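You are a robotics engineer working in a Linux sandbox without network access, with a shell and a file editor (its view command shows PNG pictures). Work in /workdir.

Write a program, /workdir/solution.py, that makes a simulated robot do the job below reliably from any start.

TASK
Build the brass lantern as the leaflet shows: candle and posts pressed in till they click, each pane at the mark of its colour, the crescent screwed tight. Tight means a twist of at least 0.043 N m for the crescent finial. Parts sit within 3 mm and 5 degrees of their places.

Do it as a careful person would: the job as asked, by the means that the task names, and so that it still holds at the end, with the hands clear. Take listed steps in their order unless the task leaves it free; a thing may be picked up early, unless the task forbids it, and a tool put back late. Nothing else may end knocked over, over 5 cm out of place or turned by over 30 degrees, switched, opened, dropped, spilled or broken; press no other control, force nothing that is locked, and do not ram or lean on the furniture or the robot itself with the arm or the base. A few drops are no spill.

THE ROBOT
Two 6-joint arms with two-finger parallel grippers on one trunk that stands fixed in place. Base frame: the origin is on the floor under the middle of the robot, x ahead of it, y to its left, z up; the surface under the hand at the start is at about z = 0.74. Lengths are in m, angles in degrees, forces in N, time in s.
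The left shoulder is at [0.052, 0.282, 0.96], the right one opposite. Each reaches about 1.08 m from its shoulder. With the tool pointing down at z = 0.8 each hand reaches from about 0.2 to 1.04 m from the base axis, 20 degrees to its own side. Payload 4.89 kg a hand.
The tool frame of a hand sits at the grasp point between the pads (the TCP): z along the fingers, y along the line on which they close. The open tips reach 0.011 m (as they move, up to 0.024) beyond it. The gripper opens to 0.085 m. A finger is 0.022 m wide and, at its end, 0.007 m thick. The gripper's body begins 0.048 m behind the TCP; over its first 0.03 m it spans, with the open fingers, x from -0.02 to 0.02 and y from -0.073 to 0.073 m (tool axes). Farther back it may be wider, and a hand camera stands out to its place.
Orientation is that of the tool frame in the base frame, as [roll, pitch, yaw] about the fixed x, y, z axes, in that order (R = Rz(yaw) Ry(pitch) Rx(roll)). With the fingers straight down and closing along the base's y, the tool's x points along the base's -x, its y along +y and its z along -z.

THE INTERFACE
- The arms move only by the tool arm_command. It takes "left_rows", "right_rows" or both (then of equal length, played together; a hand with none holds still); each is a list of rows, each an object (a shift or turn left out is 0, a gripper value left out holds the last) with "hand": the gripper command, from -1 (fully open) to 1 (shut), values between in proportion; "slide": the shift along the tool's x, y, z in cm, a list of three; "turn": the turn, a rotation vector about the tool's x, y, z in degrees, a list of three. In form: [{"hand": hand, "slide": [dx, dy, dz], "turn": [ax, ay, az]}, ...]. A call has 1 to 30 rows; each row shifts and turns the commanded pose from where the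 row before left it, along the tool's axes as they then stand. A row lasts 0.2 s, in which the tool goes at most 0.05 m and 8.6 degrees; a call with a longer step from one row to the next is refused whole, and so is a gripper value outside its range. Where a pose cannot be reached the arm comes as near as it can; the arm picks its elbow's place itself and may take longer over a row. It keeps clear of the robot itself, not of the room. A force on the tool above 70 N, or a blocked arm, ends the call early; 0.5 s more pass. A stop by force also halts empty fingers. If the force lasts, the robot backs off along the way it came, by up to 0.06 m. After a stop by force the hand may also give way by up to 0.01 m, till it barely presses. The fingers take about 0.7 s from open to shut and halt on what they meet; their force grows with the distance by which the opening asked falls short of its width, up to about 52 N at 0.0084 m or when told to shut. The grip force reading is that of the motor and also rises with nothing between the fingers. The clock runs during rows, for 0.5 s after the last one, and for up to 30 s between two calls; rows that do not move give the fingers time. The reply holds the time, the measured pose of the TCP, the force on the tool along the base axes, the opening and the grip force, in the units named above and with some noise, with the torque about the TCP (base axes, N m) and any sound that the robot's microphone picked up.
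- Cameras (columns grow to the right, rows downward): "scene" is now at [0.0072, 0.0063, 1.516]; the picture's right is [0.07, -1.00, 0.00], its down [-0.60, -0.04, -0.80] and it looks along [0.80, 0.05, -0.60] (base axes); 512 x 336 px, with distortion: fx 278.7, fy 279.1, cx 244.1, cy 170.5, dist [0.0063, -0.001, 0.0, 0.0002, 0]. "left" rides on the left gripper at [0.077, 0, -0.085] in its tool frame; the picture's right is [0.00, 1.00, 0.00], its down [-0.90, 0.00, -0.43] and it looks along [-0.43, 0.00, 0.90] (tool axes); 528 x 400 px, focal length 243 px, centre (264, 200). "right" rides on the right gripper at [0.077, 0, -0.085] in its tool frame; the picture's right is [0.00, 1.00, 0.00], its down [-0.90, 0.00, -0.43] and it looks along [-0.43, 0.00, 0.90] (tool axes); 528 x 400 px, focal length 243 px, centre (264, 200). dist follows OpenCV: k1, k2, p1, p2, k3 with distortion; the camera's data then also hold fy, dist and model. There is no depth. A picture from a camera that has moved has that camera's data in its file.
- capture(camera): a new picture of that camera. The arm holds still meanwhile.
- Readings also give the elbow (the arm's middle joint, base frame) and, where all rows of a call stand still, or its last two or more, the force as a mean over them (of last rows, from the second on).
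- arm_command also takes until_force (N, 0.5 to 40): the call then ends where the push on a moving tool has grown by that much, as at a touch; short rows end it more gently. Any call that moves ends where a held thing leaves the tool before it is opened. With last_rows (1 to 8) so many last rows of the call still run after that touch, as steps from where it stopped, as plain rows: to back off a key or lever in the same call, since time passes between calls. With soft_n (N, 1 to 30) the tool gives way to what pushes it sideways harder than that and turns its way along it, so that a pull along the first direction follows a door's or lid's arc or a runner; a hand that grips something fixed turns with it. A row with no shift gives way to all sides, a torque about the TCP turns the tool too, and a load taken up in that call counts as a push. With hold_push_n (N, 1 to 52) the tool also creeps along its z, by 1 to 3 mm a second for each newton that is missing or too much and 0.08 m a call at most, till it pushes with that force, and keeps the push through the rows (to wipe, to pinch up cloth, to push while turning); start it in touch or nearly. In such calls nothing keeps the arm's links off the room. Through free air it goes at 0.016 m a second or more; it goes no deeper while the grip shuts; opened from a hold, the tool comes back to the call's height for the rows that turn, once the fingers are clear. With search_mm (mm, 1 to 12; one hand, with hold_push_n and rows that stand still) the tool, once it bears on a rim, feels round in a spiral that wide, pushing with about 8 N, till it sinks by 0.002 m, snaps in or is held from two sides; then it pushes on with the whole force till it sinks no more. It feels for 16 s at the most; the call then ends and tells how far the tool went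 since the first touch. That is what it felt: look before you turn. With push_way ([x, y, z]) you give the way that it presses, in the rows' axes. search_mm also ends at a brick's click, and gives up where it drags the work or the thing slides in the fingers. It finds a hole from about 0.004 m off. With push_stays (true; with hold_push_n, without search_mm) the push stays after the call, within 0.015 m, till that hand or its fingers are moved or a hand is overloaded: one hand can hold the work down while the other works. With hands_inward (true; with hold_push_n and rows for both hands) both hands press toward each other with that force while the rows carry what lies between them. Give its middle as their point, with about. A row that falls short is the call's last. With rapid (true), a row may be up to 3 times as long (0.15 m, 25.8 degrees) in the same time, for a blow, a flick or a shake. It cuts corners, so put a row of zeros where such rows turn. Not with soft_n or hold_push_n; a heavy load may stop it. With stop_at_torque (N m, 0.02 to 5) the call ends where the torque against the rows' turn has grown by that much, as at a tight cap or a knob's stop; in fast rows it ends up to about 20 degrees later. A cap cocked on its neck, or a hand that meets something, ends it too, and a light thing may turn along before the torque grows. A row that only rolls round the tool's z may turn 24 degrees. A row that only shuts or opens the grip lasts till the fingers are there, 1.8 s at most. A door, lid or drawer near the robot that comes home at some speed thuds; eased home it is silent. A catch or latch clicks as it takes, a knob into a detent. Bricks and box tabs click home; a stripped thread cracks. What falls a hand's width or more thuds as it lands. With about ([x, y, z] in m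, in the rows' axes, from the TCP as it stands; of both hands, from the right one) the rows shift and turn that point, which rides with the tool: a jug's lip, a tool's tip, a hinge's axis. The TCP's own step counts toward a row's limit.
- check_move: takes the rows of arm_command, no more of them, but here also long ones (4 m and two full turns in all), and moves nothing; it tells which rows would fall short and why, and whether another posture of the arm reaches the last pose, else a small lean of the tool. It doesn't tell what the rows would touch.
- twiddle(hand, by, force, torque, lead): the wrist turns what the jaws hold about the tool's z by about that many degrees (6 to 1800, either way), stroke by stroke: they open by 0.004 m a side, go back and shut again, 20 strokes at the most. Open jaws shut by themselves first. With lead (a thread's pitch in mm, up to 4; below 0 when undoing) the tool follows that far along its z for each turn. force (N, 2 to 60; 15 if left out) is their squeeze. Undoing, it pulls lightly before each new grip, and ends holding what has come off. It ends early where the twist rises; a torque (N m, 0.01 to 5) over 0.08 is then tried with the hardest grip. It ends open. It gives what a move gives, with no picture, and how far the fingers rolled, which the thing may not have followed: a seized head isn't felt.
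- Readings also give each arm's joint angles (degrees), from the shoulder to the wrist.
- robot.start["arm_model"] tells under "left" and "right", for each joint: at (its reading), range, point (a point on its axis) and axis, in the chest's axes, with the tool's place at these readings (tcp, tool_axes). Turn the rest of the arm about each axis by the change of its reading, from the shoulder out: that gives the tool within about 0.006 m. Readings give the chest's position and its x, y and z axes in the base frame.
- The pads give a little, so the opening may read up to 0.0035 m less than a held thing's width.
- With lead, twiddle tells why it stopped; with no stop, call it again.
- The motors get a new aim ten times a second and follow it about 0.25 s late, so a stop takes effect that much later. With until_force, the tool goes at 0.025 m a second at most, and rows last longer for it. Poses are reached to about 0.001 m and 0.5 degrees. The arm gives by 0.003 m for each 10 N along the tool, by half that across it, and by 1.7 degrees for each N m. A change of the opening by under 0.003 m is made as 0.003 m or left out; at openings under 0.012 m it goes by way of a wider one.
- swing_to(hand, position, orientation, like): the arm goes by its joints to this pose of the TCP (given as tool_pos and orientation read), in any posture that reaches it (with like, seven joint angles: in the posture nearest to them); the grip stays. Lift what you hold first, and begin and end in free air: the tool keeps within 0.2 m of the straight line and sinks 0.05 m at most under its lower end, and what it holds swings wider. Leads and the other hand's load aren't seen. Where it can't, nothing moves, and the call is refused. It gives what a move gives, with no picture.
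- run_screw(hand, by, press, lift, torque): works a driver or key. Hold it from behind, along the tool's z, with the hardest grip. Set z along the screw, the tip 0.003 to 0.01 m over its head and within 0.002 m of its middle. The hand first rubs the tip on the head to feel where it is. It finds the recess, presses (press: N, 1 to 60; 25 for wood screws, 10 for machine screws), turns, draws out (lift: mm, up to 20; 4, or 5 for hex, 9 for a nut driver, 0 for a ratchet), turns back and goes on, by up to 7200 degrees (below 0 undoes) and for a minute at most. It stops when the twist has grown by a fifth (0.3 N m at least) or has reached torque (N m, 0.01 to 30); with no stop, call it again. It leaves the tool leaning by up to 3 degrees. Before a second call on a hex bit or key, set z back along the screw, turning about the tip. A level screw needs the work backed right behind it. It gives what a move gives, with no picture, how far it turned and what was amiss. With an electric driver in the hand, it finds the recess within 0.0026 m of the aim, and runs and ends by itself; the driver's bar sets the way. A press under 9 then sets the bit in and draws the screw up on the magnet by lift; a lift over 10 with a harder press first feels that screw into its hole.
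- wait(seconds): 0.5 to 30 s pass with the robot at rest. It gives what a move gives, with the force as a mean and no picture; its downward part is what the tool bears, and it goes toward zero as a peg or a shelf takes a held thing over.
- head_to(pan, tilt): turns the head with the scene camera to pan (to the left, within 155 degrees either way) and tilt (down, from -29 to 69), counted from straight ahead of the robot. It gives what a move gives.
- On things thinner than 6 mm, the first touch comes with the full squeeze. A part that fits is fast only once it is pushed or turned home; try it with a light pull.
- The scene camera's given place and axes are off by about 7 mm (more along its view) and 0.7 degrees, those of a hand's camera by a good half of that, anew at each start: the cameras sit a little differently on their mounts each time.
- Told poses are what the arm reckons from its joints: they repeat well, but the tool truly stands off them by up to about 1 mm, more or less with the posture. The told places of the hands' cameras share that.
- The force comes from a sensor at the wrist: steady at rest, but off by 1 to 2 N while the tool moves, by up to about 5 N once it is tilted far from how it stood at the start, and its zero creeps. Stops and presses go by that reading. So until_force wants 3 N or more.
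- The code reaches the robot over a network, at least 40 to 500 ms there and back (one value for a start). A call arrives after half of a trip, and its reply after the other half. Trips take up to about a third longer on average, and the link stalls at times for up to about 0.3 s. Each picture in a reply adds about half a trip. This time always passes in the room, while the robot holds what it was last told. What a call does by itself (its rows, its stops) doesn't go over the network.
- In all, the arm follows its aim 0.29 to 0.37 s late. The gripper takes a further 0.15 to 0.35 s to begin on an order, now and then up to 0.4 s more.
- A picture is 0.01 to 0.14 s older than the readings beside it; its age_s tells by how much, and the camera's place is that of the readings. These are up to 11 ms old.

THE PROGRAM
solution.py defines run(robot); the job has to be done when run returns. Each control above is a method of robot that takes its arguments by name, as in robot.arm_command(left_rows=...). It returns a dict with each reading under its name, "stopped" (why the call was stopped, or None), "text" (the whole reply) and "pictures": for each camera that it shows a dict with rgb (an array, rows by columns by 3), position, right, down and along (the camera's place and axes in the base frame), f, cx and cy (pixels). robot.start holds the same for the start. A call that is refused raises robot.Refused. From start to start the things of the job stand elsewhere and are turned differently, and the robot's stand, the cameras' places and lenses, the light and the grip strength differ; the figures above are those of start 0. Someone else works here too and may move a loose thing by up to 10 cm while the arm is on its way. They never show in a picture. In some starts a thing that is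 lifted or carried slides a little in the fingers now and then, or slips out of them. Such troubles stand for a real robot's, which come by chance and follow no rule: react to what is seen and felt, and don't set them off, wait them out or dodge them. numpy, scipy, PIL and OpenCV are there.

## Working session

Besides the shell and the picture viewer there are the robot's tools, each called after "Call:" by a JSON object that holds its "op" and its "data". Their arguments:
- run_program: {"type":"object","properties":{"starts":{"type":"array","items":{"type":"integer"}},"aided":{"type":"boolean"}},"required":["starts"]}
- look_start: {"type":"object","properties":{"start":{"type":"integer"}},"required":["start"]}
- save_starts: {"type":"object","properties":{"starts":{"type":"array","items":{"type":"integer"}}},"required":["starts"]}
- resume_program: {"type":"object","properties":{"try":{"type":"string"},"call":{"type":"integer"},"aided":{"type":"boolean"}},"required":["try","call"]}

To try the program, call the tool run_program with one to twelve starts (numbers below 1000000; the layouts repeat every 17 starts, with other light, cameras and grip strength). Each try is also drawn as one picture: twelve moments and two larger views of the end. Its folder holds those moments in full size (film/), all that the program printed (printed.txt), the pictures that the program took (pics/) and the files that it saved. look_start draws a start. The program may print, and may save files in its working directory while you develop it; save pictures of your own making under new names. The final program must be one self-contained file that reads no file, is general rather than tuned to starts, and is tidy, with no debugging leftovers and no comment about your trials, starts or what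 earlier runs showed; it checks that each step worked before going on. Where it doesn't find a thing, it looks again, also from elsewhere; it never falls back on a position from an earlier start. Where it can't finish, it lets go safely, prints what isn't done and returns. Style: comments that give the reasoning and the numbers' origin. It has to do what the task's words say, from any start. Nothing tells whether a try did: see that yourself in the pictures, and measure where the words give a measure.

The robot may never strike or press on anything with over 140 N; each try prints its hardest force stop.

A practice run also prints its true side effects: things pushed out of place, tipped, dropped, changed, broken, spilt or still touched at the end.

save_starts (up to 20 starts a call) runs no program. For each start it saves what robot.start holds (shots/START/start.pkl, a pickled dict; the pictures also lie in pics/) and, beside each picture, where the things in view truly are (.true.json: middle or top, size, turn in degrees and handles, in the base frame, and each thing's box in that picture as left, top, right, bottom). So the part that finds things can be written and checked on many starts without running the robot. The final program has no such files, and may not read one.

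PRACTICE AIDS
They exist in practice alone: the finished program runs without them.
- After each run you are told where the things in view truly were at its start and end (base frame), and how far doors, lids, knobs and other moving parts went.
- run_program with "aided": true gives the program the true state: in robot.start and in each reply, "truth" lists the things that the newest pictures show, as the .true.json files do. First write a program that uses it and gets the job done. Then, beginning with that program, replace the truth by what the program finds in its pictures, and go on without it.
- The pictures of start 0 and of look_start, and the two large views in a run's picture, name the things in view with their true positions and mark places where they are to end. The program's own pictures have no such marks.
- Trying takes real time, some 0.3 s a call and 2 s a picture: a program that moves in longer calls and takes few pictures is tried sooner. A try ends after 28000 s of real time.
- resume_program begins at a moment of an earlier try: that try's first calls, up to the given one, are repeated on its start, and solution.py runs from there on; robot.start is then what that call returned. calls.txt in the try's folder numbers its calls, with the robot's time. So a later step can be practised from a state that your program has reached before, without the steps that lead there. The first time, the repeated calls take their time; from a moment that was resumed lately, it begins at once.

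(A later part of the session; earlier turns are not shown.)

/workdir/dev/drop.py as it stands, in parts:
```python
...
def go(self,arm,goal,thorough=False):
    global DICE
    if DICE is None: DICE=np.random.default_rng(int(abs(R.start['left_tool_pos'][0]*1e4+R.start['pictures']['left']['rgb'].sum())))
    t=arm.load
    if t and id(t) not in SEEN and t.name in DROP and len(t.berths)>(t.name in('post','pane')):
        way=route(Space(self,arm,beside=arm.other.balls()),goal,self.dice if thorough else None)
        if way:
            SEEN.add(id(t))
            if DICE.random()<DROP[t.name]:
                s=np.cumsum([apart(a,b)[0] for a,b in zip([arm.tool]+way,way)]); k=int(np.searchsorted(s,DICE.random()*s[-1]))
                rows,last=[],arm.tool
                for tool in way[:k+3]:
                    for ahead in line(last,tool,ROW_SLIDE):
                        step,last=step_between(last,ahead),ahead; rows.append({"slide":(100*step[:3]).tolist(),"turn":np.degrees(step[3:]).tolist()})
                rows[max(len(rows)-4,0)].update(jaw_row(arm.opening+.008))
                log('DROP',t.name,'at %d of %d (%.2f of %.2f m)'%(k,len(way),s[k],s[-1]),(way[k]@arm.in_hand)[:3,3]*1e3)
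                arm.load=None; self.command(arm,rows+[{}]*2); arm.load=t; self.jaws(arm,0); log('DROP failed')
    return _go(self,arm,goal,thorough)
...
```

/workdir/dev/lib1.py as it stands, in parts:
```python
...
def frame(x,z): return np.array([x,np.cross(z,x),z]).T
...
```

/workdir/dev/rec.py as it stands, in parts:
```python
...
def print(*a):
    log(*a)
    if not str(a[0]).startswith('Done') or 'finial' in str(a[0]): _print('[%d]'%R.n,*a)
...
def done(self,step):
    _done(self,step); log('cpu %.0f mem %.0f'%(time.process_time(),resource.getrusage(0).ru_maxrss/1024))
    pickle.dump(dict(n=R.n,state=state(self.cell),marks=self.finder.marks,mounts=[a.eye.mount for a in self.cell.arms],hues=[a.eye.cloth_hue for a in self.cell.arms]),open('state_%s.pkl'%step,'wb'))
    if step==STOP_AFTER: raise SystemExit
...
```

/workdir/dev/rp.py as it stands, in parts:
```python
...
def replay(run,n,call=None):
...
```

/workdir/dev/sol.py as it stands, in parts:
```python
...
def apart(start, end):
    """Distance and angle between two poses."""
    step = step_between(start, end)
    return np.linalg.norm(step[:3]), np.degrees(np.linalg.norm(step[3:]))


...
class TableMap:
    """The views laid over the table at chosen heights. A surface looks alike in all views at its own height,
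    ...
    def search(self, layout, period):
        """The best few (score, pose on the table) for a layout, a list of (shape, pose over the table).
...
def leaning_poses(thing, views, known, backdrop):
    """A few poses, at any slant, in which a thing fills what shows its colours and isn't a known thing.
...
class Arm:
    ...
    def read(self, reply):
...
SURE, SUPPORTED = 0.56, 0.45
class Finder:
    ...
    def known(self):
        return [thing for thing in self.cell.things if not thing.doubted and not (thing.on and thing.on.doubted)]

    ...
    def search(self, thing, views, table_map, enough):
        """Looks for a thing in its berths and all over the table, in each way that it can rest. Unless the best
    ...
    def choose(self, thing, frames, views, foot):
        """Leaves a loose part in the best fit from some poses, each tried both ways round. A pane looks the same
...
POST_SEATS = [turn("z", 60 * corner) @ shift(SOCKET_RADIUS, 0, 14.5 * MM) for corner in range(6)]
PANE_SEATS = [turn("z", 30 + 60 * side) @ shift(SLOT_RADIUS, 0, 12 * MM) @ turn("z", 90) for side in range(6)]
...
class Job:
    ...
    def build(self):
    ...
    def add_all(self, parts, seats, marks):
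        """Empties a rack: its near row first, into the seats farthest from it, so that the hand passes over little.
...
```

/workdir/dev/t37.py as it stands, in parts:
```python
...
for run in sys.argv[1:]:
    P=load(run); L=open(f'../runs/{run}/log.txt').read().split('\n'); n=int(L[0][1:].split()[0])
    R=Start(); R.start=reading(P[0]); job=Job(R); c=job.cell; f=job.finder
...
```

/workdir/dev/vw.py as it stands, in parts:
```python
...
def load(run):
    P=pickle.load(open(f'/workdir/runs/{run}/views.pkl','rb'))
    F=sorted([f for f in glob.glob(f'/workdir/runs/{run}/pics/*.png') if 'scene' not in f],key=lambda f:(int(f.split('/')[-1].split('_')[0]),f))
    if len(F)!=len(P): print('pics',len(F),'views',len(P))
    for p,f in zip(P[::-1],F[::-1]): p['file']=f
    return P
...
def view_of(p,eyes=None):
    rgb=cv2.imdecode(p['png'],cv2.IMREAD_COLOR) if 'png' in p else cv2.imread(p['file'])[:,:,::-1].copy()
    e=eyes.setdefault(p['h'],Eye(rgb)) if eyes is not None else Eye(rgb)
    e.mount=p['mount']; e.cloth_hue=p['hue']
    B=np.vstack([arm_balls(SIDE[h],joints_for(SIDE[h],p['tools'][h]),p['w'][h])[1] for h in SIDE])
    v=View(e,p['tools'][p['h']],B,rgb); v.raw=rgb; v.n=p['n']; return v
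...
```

```bash
cd /workdir/dev; cat build.py; cat rec.py | cut -c1-220; ls ../runs/041_start150; grep -c . ../runs/041_start150/log.txt; grep -n -A4 "DROP" ../runs/041_start150/log.txt | cut -c1-160 | head -30
```

```text
import glob,os,sys
D=os.path.dirname(os.path.dirname(os.path.abspath(__file__)))
def source(): return ''.join(open(f).read() for f in sorted(glob.glob(D+'/src/*.py')))
def load():
    import types
    open(D+'/dev/sol.py','w').write(source())
    sys.path.insert(0,D+'/dev'); import sol; return sol
if __name__=='__main__':
    s=source()
    for f in sys.argv[1:]: s+='\n\n'+open(f).read()
    open(D+'/solution.py','w').write(s); compile(s,'solution.py','exec')
# ---- dev only: logging and recording
import pickle,time,traceback,resource
np.set_printoptions(precision=1,suppress=True,linewidth=200)
STOP_AFTER=None
class Rec:
    def __init__(s,robot): s.r=robot; s.start=robot.start; s.Refused=robot.Refused; s.n=0; s.clock=0; s.truth=robot.start.get('truth',[]); s.last=robot.start
    def arm_command(s,**k):
        r=s.r.arm_command(**k); s.n+=1; s.clock=r['clock']; s.last=r
        CALLS.append(dict(n=s.n,k={a:b for a,b in k.items()},r={a:b for a,b in r.items() if a not in('pictures','text','truth')}))
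        odd={a:b for a,b in r.items() if not a.startswith(('left_','right_','chest','head','right joints','left joints','stopped')) and a not in('stops so far','text','truth','pictures','clock','taken')}
        if odd and odd!={'heard':'snap'}: print('ODD',odd)
        if r['stopped'] and 'as much as was asked' not in r['stopped']: log('STOP',r['stopped'][:200])
        return r
    def capture(s,**k):
        r=s.r.capture(**k); s.n+=1; s.truth=r.get('truth',[]); return r
R=None; PICS=[]; CALLS=[]
LOG=open('log.txt','w'); _print=print
def log(*a): _print('[%d %.0fs]'%(R.n,R.clock),*a,file=LOG,flush=True)
def print(*a):
    log(*a)
    if not str(a[0]).startswith('Done') or 'finial' in str(a[0]): _print('[%d]'%R.n,*a)
def state(cell): return [(t.name,t.colour,t.frame,cell.things.index(t.on) if t.on else None,t.doubted) for t in cell.things]
_view=Cell.view
def view(self,arm,reply):
    v=_view(self,arm,reply)
    PICS.append(dict(n=R.n,h=arm.name,tools={a.name:a.tool for a in self.arms},w={a.name:a.opening for a in self.arms},mount=arm.eye.mount,hue=arm.eye.cloth_hue,state=state(self),truth=R.truth,
        load={a.name:self.things.index(a.load) for a in self.arms if a.load}))
    return v
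Cell.view=view
def true_off(t):
    c=[x for x in R.truth if t.name in x['name'] and ('rack' in x['name'])==('rack' in t.name)]
    if not c: return None
    x=min(c,key=lambda x:np.linalg.norm(x['centre']-t.middle)); return ((np.array(x['centre'])-t.middle)*1e3,x['tilt'])
def mmdeg(a,b): s=step_between(a,b); return np.r_[s[:3]*1e3,np.degrees(s[3:])]
_fit=fit; LAST=[]
def fit(guesses,*a,**k):
    _fit(guesses,*a,**k); LAST.append([(g.things[0].name,g.points,round(float(g.support),2)) for g in guesses])
def wrap(cls,name,before,after):
    f=getattr(cls,name)
    def g(self,*a,**k):
        b=before(self,*a,**k); LAST.clear()
        r=f(self,*a,**k); after(self,b,r,*a,**k); return r
    setattr(cls,name,g)
no=lambda *a,**k:None
wrap(Finder,'search',no,lambda s,b,r,t,*a:log('search',t.name,'NOT FOUND' if t.doubted else t.middle*1e3,[l[0][1:] for l in LAST]))
wrap(Finder,'choose',no,lambda s,b,r,t,*a:log('choose',t.name,'NOT FOUND' if t.doubted else '',t.middle*1e3,'axis',t.frame[:3,2].round(2).tolist(),[l[0][1:] for l in LAST],'truth',true_off(t)))
wrap(Finder,'calibrate',no,lambda s,b,r:log('calib',LAST,[mmdeg(MOUNT,a.eye.mount) for a in s.cell.arms],'base',s.base.middle*1e3,true_off(s.base)))
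wrap(Finder,'survey',no,lambda s,b,r:log('survey',LAST[-1],[mmdeg(MOUNT,a.eye.mount) for a in s.cell.arms],s.marks))
wrap(Hands,'pick',lambda s,a,t,g,**k:t.frame,lambda s,b,r,a,t,g,**k:log('pick',t.name,a.name,'tilt %.0f'%(180-lean_of(a.tool)),'w %.1f'%(a.opening*1e3),LAST,'F',a.force))
wrap(Hands,'measure',lambda s,a,*k,**kk:(a.in_hand,s.finder.base.frame),lambda s,b,r,a,ref,rough,*k:log(' measure',r,'rough' if rough else 'fine',mmdeg(b[0],a.in_hand),'base',mmdeg(b[1],s.finder.base.frame)[[0,1,5]],' '.
TR=[]
_follow=Cell.follow
def follow(self,arm,tools,settle=False,**o):
    r=_follow(self,arm,tools,settle,**o)
    if settle: TR.append((arm.tool,arm.force))
    return r
Cell.follow=follow
def pre(s,a,seated,c): TR.clear(); return a.force,((a.tool@a.in_hand)[:2,3]-(seated@a.in_hand)[:2,3])*1e3 if a.load else 0
wrap(Job,'press',pre,lambda s,b,r,a,seated,c:log(' press',r,'start',b[1],' '.join('(%.1f %.1f %.1f|%.0f %.0f %.0f)'%(*(T[:3,3]-seated[:3,3])*1e3,*(F-b[0])) for T,F in TR)))
wrap(Job,'start_thread',lambda s,a,p:R.n,lambda s,b,r,a,p:log(' thread',' '.join('%s(%.1f %.1f %.1f|%.1f)'%('S' if 'search_mm' in c['k'] else 'H' if 'hold_push_n' in c['k'] else '',*(np.array(c['r'][a.name+'_tool_pos'])-
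wrap(Job,'check',no,lambda s,b,r,t:log(' check',t.name,LAST[:3],'truth',true_off(t)))
wrap(Hands,'close_on',no,lambda s,b,r,a,t,g:log(' close',t.name,r,[(round(c['r'][a.name+'_width']*1e3,1),c['r'][a.name+'_ft_force']) for c in CALLS[-3:]]) if not r or a.other.load else 0)
wrap(Job,'is_tight',no,lambda s,b,r,a,z:log(' tight',r,a.torque[2],z,a.tool[2,3]))
wrap(Job,'move',no,lambda s,b,r,t,sp:log('moved',t.name,t.middle*1e3))
wrap(Job,'push_home',no,lambda s,b,r,t:print('pushed home',t.name))
_done=Job.done
def done(self,step):
    _done(self,step); log('cpu %.0f mem %.0f'%(time.process_time(),resource.getrusage(0).ru_maxrss/1024))
    pickle.dump(dict(n=R.n,state=state(self.cell),marks=self.finder.marks,mounts=[a.eye.mount for a in self.cell.arms],hues=[a.eye.cloth_hue for a in self.cell.arms]),open('state_%s.pkl'%step,'wb'))
    if step==STOP_AFTER: raise SystemExit
Job.done=done
_run=run
def run(robot):
    global R; R=Rec(robot)
    try: _run(R)
    except SystemExit: pass
    except Exception: print(traceback.format_exc())
    pickle.dump(PICS,open('views.pkl','wb')); pickle.dump(CALLS,open('calls.pkl','wb'))
calls.pkl
calls.txt
film
film.png
log.txt
pics
printed.txt
solution.py
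state_base.pkl
state_candle.pkl
state_crown.pkl
state_dome.pkl
state_finial.pkl
state_panes.pkl
state_posts.pkl
views.pkl
170
45:[288 636s] DROP post at 0 of 14 (0.02 of 0.27 m) [853.1 184.2 795. ]
46-[290 641s] Trying again: the post slipped out of the left hand.
47-[300 658s] search post [888.5 121.2 746.8] [(210, 0.65), (208, 0.69), (209, 0.44), (203, 0.49), (155, 0.04), (156, 0.03), (168, 0.05), (161, 0.04), (151, 0.0
48-[300 658s] choose post  [887.3 121.9 746.7] axis [-0.26, -0.97, -0.0] [(213, 0.7), (213, 0.67), (58, 0.19), (57, 0.18), (52, 0.19), (60, 0.19), (64, 0.22), (
49-[308 674s] choose post  [887.3 121.7 746.7] axis [-0.25, -0.97, 0.0] [(491, 0.56), (479, 0.44)] truth (array([-0.3, -0.7, -0.7]), 90)
--
58:[363 782s] DROP post at 0 of 13 (0.02 of 0.30 m) [869.1 229.1 795.3]
59-[365 788s] Trying again: the post slipped out of the left hand.
60-[375 806s] search post [924.5 157.  746.8] [(176, 0.63), (176, 0.61), (181, 0.48), (168, 0.43), (152, 0.06), (129, 0.08), (151, 0.07), (160, 0.04), (156, 0.0
61-[375 806s] choose post  [924.  154.9 746.8] axis [-0.44, -0.9, 0.0] [(177, 0.63), (174, 0.64), (40, 0.26), (43, 0.23), (40, 0.19), (51, 0.18)] truth (array([
62-[383 822s] choose post  [923.1 155.7 746.8] axis [-0.45, -0.89, 0.0] [(448, 0.61), (452, 0.52)] truth (array([-0.1, -0.7, -0.8]), 90)
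--
82:[499 1080s] DROP pane at 8 of 27 (0.16 of 0.46 m) [ 742.5 -264.1  795.9]
83-[501 1094s] Trying again: the pane slipped out of the right hand.
84-[511 1110s] search pane [ 784.6 -206.2  742.2] [(316, 0.69), (319, 0.69), (317, 0.69), (221, 0.34), (219, 0.36), (178, 0.14), (174, 0.16), (114, 0.0)]
85-[511 1110s] choose pane  [ 784.9 -206.   741.1] axis [0.98, -0.19, -0.02] [(309, 0.68), (304, 0.69), (39, 0.13), (40, 0.12), (49, 0.1), (55, 0.09), (54, 0.04
86-[513 1118s] choose pane  [ 785.7 -205.4  740.3] axis [0.98, -0.19, -0.0] [(502, 0.7), (499, 0.7)] truth (array([ 0.3, -0.6,  1.7]), 90)
--
89:[521 1134s] DROP pane at 8 of 20 (0.20 of 0.41 m) [ 614.1 -307.5  781.4]
90-[523 1145s] Trying again: the pane slipped out of the right hand.
91-[533 1162s] search pane [ 590.1 -331.1  742.2] [(346, 0.77), (349, 0.77), (324, 0.44), (346, 0.77), (218, 0.25), (160, 0.09), (162, 0.06), (169, 0.05), (57, 
92-[533 1162s] choose pane  [ 590.  -331.1  742.3] axis [1.0, 0.04, 0.0] [(341, 0.78), (345, 0.78), (240, 0.06), (245, 0.06), (267, 0.07), (266, 0.07), (248, 0.
93-[541 1178s] choose pane  [ 591.1 -330.2  742.3] axis [-1.0, -0.04, -0.0] [(677, 0.84), (679, 0.84)] truth (array([-1.1, -0.8, -0.3]), 90)
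--
107:[621 1365s] DROP pane at 19 of 26 (0.25 of 0.35 m) [ 840.8 -228.5  789.1]
108-[623 1379s] Trying again: the pane slipped out of the right hand.
109-[633 1396s] search pane [ 949.9 -230.4  760.4] [(157, 0.76), (161, 0.76), (157, 0.75), (161, 0.75), (157, 0.11), (163, 0.11), (207, 0.06), (209, 0.12), (177
110-[633 1396s] choose pane  [ 949.7 -230.5  760.4] axis [1.0, 0.1, -0.0] [(162, 0.75), (166, 0.76), (71, 0.03), (71, 0.04), (82, 0.04), (81, 0.04), (77, 0.1), 
111-[641 1412s] choose pane  [ 948.8 -230.7  760.4] axis [1.0, 0.1, 0.0] [(514, 0.6), (517, 0.6)] truth (array([ 0.2, -0.3, -0.4]), 90)
--
```

```bash
cd /workdir/dev; export OMP_NUM_THREADS=1 OPENBLAS_NUM_THREADS=1; cat > x6.py <<'E'
from rp import *
import re
for run in sys.argv[1:]:
    try: L=open(f'../runs/{run}/log.txt').read().split('\n')
    except OSError: continue
    for i,l in enumerate(L):
        m=re.match(r'\[(\d+) .*Trying again: the (\w+) slipped',l)
        if not m or m[2]=='base': continue
        n,name=int(m[1]),m[2]; ch=[]
        for k in L[i+1:]:
            q=re.match(r'\[(\d+) \S+ choose (\w+) (NOT FOUND)? \[([^\]]*)\]',k)
            if q: ch.append((int(q[1]),bool(q[3]),np.array(q[4].split(),float)))
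            elif 'search' not in k and 'ODD' not in k: break
        if not ch: print(run,n,name,'no choose'); continue
        P=load(run); first=next(p for p in P if p['n']>n)
        job=replay(run,first['n']); f,c=job.finder,job.cell; eyes={}
        vs=[view_of(p,eyes) for p in P if n<p['n']<=ch[0][0]]
        for t,s in zip(c.things,first['state']): t.doubted=s[4]
        th=[t for t in c.things if t.doubted and t.name==name]
        if not th: print(run,n,name,'none doubted'); continue
        th=th[0]; foot=th.frame[:3,3]
        th.berths+=[(job.base,s) for s in (POST_SEATS if name=='post' else PANE_SEATS if name=='pane' else [])][:0]
        f.search(th,vs,TableMap(vs,f.known()),SURE)
        if not th.on: f.choose(th,[th.frame]+leaning_poses(th,vs,f.known(),c.backdrop),vs,foot)
        print(run,n,name,len(vs),'old first',('NF' if ch[0][1] else '%.0f'%np.linalg.norm(ch[0][2]-ch[-1][2])),'rounds',len(ch),'| new',('NF ' if th.doubted else '')+'%.0f'%np.linalg.norm(th.middle*1e3-ch[-1][2]),th.on and th.on.name,'z %.0f'%ch[-1][2][2],flush=True)
E
python -c "import build; build.load()"; (timeout 570 python x6.py 041_start150 041_start151 041_start152 041_start153 > /tmp/a.txt 2>&1 &) ; sleep 3; timeout 560 python x6.py 041_start154 041_start156 041_start158 041_start161 > /tmp/b.txt 2>&1; sleep 5; cat /tmp/a.txt /tmp/b.txt
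```

```text
041_start150 290 post 4 old first 0 rounds 2 | new 0 None z 747
041_start150 365 post 4 old first 1 rounds 2 | new 1 None z 747
041_start150 501 pane 4 old first 1 rounds 2 | new 1 None z 740
041_start150 523 pane 4 old first 1 rounds 2 | new 1 None z 742
041_start150 623 pane 4 old first 1 rounds 2 | new 1 None z 760
041_start150 825 dome 4 old first 0 rounds 1 | new 0 None z 782
041_start151 76 candle 4 old first 1 rounds 2 | new 1 None z 758
041_start151 257 post 4 old first 1 rounds 2 | new 1 None z 747
041_start151 363 post 4 old first 1 rounds 2 | new 1 None z 747
041_start151 440 pane 4 old first 1 rounds 2 | new 1 None z 790
041_start151 542 pane 4 old first 1 rounds 2 | new 1 None z 742
041_start151 618 pane 4 old first 0 rounds 2 | new 0 None z 790
041_start151 830 finial 4 old first 1 rounds 2 | new 1 None z 749
041_start152 160 post 4 old first 1 rounds 2 | new 1 None z 747
041_start152 301 post 4 old first 1 rounds 2 | new 1 None z 747
041_start152 412 pane 4 old first 2 rounds 2 | new 2 None z 742
041_start152 482 pane 4 old first 1 rounds 2 | new 1 None z 760
041_start152 541 pane 4 old first 1 rounds 2 | new 1 None z 789
041_start152 632 pane 4 old first 1 rounds 2 | new 1 None z 760
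041_start152 723 pane 3 old first 2 rounds 2 | new 2 None z 760
041_start153 75 candle 4 old first 1 rounds 2 | new 1 None z 758
041_start153 152 post 4 old first 1 rounds 2 | new 1 None z 747
041_start153 260 post 4 old first 0 rounds 2 | new 0 None z 747
041_start153 458 pane 4 old first 2 rounds 2 | new 2 None z 747
041_start153 646 pane 4 old first 2 rounds 2 | new 2 None z 747
041_start153 719 crown 4 old first 0 rounds 1 | new 0 None z 747
041_start153 767 dome 4 old first 0 rounds 1 | new 0 None z 782
041_start153 816 finial 4 old first 3 rounds 2 | new 3 None z 746
041_start154 158 post 4 old first 3 rounds 2 | new 3 None z 747
041_start154 267 post 4 old first 0 rounds 2 | new 0 None z 747
041_start154 344 post 4 old first 2 rounds 2 | new 2 None z 747
041_start154 458 post 4 old first 1 rounds 2 | new 1 None z 747
041_start154 534 pane 4 old first 1 rounds 2 | new 1 None z 742
041_start154 628 pane 4 old first 1 rounds 2 | new 1 None z 790
041_start154 704 pane 4 old first NF rounds 4 | new NF 13 None z 768
041_start154 812 pane 4 old first 2 rounds 2 | new 2 None z 742
041_start154 927 pane 4 old first 4 rounds 2 | new 8 None z 770
041_start156 158 post 4 old first 0 rounds 2 | new 0 None z 747
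041_start156 231 post 4 old first 0 rounds 2 | new 0 None z 747
041_start156 445 pane 4 old first 1 rounds 2 | new 1 None z 760
041_start156 533 pane 4 old first 2 rounds 2 | new 2 None z 742
041_start156 604 pane 4 old first 0 rounds 2 | new 0 None z 742
041_start156 640 pane 4 old first 1 rounds 2 | new 1 None z 742
041_start156 744 crown no choose
041_start156 792 dome 4 old first 0 rounds 1 | new 0 None z 782
041_start158 127 post 4 old first 1 rounds 2 | new 1 None z 747
041_start158 203 post 4 old first 1 rounds 2 | new 0 None z 747
041_start158 278 post 4 old first 1 rounds 2 | new 0 None z 747
041_start158 419 post 3 old first NF rounds 8 | new 398 None z 747
041_start158 537 pane 4 old first 1 rounds 2 | new 1 None z 742
041_start158 610 pane 4 old first 2 rounds 2 | new 2 None z 742
041_start158 831 dome 4 old first 0 rounds 1 | new 0 None z 782
041_start161 74 candle 5 old first 0 rounds 1 | new 0 None z 758
041_start161 247 post 4 old first 1 rounds 2 | new 1 None z 747
041_start161 324 post 4 old first 0 rounds 2 | new 0 None z 796
041_start161 424 pane 4 old first 1 rounds 2 | new 1 None z 760
041_start161 494 pane 4 old first 1 rounds 2 | new 1 None z 742
041_start161 564 pane 4 old first 2 rounds 2 | new 1 None z 790
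041_start161 634 pane 4 old first 1 rounds 2 | new 1 None z 742
041_start161 737 pane 4 old first 0 rounds 2 | new 0 None z 760
041_start161 869 finial 4 old first 4 rounds 2 | new 4 None z 745
```

```bash
cd /workdir/dev; export OMP_NUM_THREADS=1 OPENBLAS_NUM_THREADS=1; grep -n "^ *4\(1[5-9]\|2[0-4]\)" ../runs/041_start158/calls.txt | cut -c1-140; grep -n "^\[41[0-9]" ../runs/041_start158/log.txt | cut -c1-150; python mkresume.py 041_start158 424; cat > goon_post.py <<'E'
def go_on(job):
    f=job.finder; job.to_do=['posts']
    left=[p for p in f.posts if p.on is not job.base]
    for p in left: p.doubted=not p.on
    free=[k for k,s in enumerate(POST_SEATS) if all(apart(job.base.frame@s,p.frame)[0]>.01 for p in f.posts if p.on is job.base)]
    job.add_all(left,[POST_SEATS[k] for k in free],[None]*len(free)); job.done('posts')
E
cd ..; python dev/build.py dev/rec.py dev/resume.py dev/goon_post.py
```

```text
415:415 820.3 s arm_command
416:416 821.7 s arm_command
417:417 823.9 s arm_command
418:418 828.1 s arm_command
419:419 829.4 s arm_command
420:420 833.3 s arm_command
421:421 838.1 s arm_command
422:422 840.7 s arm_command
423:423 842.5 s arm_command
424:424 842.6 s capture
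72:[410 812s]  check post [[('post', 61, 0.94), ('base', 962, 0.7)]] truth (array([ 0.4, -0.2, -0. ]), 0)
73:[417 824s] pick post left tilt 0 w 12.8 [] F [1.1 1.5 0.2]
74:[417 824s] DROP post at 0 of 11 (0.02 of 0.26 m) [864.8 283.8 795.3]
75:[419 829s] Trying again: the post slipped out of the left hand.
```

Call:
{"op": "resume_program", "data": {"try": "041_start158", "call": 422, "aided": true}}

```text
start 158: the program ran to its end; ended at 961 s after 66 calls; force stops 0; side effects: none; picture: runs/042_start158/film.png
truly, at the start (base frame, m): lantern base middle [0.885, -0.07, 0.754], turned -90.0 degrees; red pane middle [0.777, -0.312, 0.798], turned -93.0 degrees; green pane middle [0.834, -0.445, 0.798], turned -93.0 degrees; blue pane middle [0.774, -0.376, 0.798], turned -93.0 degrees; red pane middle [0.838, -0.38, 0.798], turned -93.0 degrees; green pane middle [0.771, -0.441, 0.798], turned -93.0 degrees; blue pane middle [0.841, -0.315, 0.798], turned -93.0 degrees; lantern crown middle [1.017, 0.232, 0.747], turned -12.0 degrees; lantern dome middle [0.946, -0.403, 0.781], turned 149.0 degrees; battery candle middle [0.873, 0.065, 0.758], turned 50.0 degrees; lantern post middle [0.82, 0.323, 0.806], turned -107.0 degrees; lantern post middle [0.804, 0.27, 0.806], turned -107.0 degrees; lantern post middle [0.788, 0.217, 0.806], turned -107.0 degrees; lantern post middle [0.874, 0.306, 0.806], turned -107.0 degrees; lantern post middle [0.858, 0.253, 0.806], turned -107.0 degrees; lantern post middle [0.841, 0.201, 0.806], turned -107.0 degrees
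truly, at the end (base frame, m): lantern base middle [0.723, -0.023, 0.754], turned -96.0 degrees; red pane middle [0.777, -0.312, 0.798], turned -93.0 degrees; green pane middle [0.834, -0.445, 0.798], turned -93.0 degrees; blue pane middle [0.774, -0.376, 0.798], turned -93.0 degrees; red pane middle [0.838, -0.38, 0.798], turned -93.0 degrees; green pane middle [0.771, -0.441, 0.798], turned -93.0 degrees; blue pane middle [0.841, -0.315, 0.798], turned -93.0 degrees; lantern crown middle [1.017, 0.232, 0.747], turned -12.0 degrees; lantern dome middle [0.946, -0.403, 0.781], turned 149.0 degrees; battery candle middle [0.723, -0.023, 0.784], turned 113.0 degrees; lantern post middle [0.77, -0.057, 0.811], turned 109.0 degrees; lantern post middle [0.67, -0.047, 0.811], turned 149.0 degrees; lantern post middle [0.717, -0.081, 0.811], turned 96.0 degrees; lantern post middle [0.729, 0.034, 0.811], turned -174.0 degrees; lantern post middle [0.776, 0.0, 0.811], turned -94.0 degrees; lantern post middle [0.676, 0.01, 0.811], turned -94.0 degrees
```

```bash
cd /workdir; cut -c1-330 runs/042_start158/log.txt
```

```text
[9 849s] search post NOT FOUND [(67, 0.13), (106, 0.04), (97, 0.06), (105, 0.08), (101, 0.05), (104, 0.05), (105, 0.05), (7, 0.46)]
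[9 849s] choose post  [845.2 220.  770.7] axis [-0.24, -0.97, 0.02] [(73, 0.12), (77, 0.15), (168, 0.66), (178, 0.67), (172, 0.54), (170, 0.63), (168, 0.48), (172, 0.56), (171, 0.61), (169, 0.57)] truth (array([-0.2,  1. , -0.7]), 90)
[17 863s] choose post  [845.  220.6 771.2] axis [-0.25, -0.97, 0.01] [(472, 0.86), (473, 0.8)] truth (array([ 0. ,  0.4, -1.2]), 90)
[25 877s] pick post left tilt 1 w 12.8 [] F [0.7 1.1 0.8]
[30 893s]  measure True rough [-0.6 -0.4 -0.  -0.6 -0.1  0.9] base [ 0. -0. -0.] 98/0.43 98/0.42 122/0.28 120/0.11 98/0.40 98/0.41 102/0.16 100/0.42 119/0.12 79/0.13 [] truth (array([ 0.7,  1.5, -1.7]), 45)
[34 900s]  close post True [(30.1, [-2.2, 0.6, -0.8]), (30.1, [-2.0, 0.4, -0.9]), (12.4, [-1.9, 0.6, -1.2])]
[41 913s]  measure True rough [ 0.4 -0.1 -1.  -0.5  0.4  0.3] base [ 0.1 -0.5  0. ] 90/0.57 95/0.56 90/0.50 81/0.53 83/0.56 92/0.58 77/0.32 96/0.58 58/0.26 128/0.19 [('base', 784, 0.67)] truth (array([ 0.2, -0.1, -1. ]), 0)
[45 921s]  measure True fine [-0.4 -0.2  0.  -0.   0.1 -0. ] base [ 0.2 -0.2 -0. ] 72/0.52 [('base', 1033, 0.7)] truth (array([ 0.1,  0.9, -0.5]), 1)
[59 943s]  press (np.True_, True) start [ 1.3 -0.4] (1.0 0.2 1.4|0 0 4) (1.1 0.4 1.3|-0 0 8) (0.6 0.8 1.0|-0 -1 11) (1.0 0.9 0.9|-2 -1 15) (0.7 0.7 0.9|-1 -0 16) (0.7 0.7 0.8|-1 -1 20) (-0.0 1.0 -0.1|-5 -4 23) (-0.1 0.9 -0.1|-2 0 11)
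[64 950s]  check post [[('post', 78, 0.5), ('base', 900, 0.69)]] truth (array([-0.2,  0.6, -0. ]), 0)
[64 950s] Done: posts.
[64 950s] cpu 17 mem 316
```

```bash
cd /workdir; cp -r src dev/src_v13; sed -e "s/^DROP=.*/DROP={'post':.65,'pane':.5}; STOP_AFTER='panes'/" -e "s/DICE.random()\*s\[-1\]/DICE.random()*min(s[-1],.07)/" dev/drop.py > dev/drop2.py; diff dev/drop.py dev/drop2.py | grep '^>' | cut -c1-200; python dev/build.py dev/rec.py dev/drop2.py
```

```text
> DROP={'post':.65,'pane':.5}; STOP_AFTER='panes'
>                 s=np.cumsum([apart(a,b)[0] for a,b in zip([arm.tool]+way,way)]); k=int(np.searchsorted(s,DICE.random()*min(s[-1],.07)))
```

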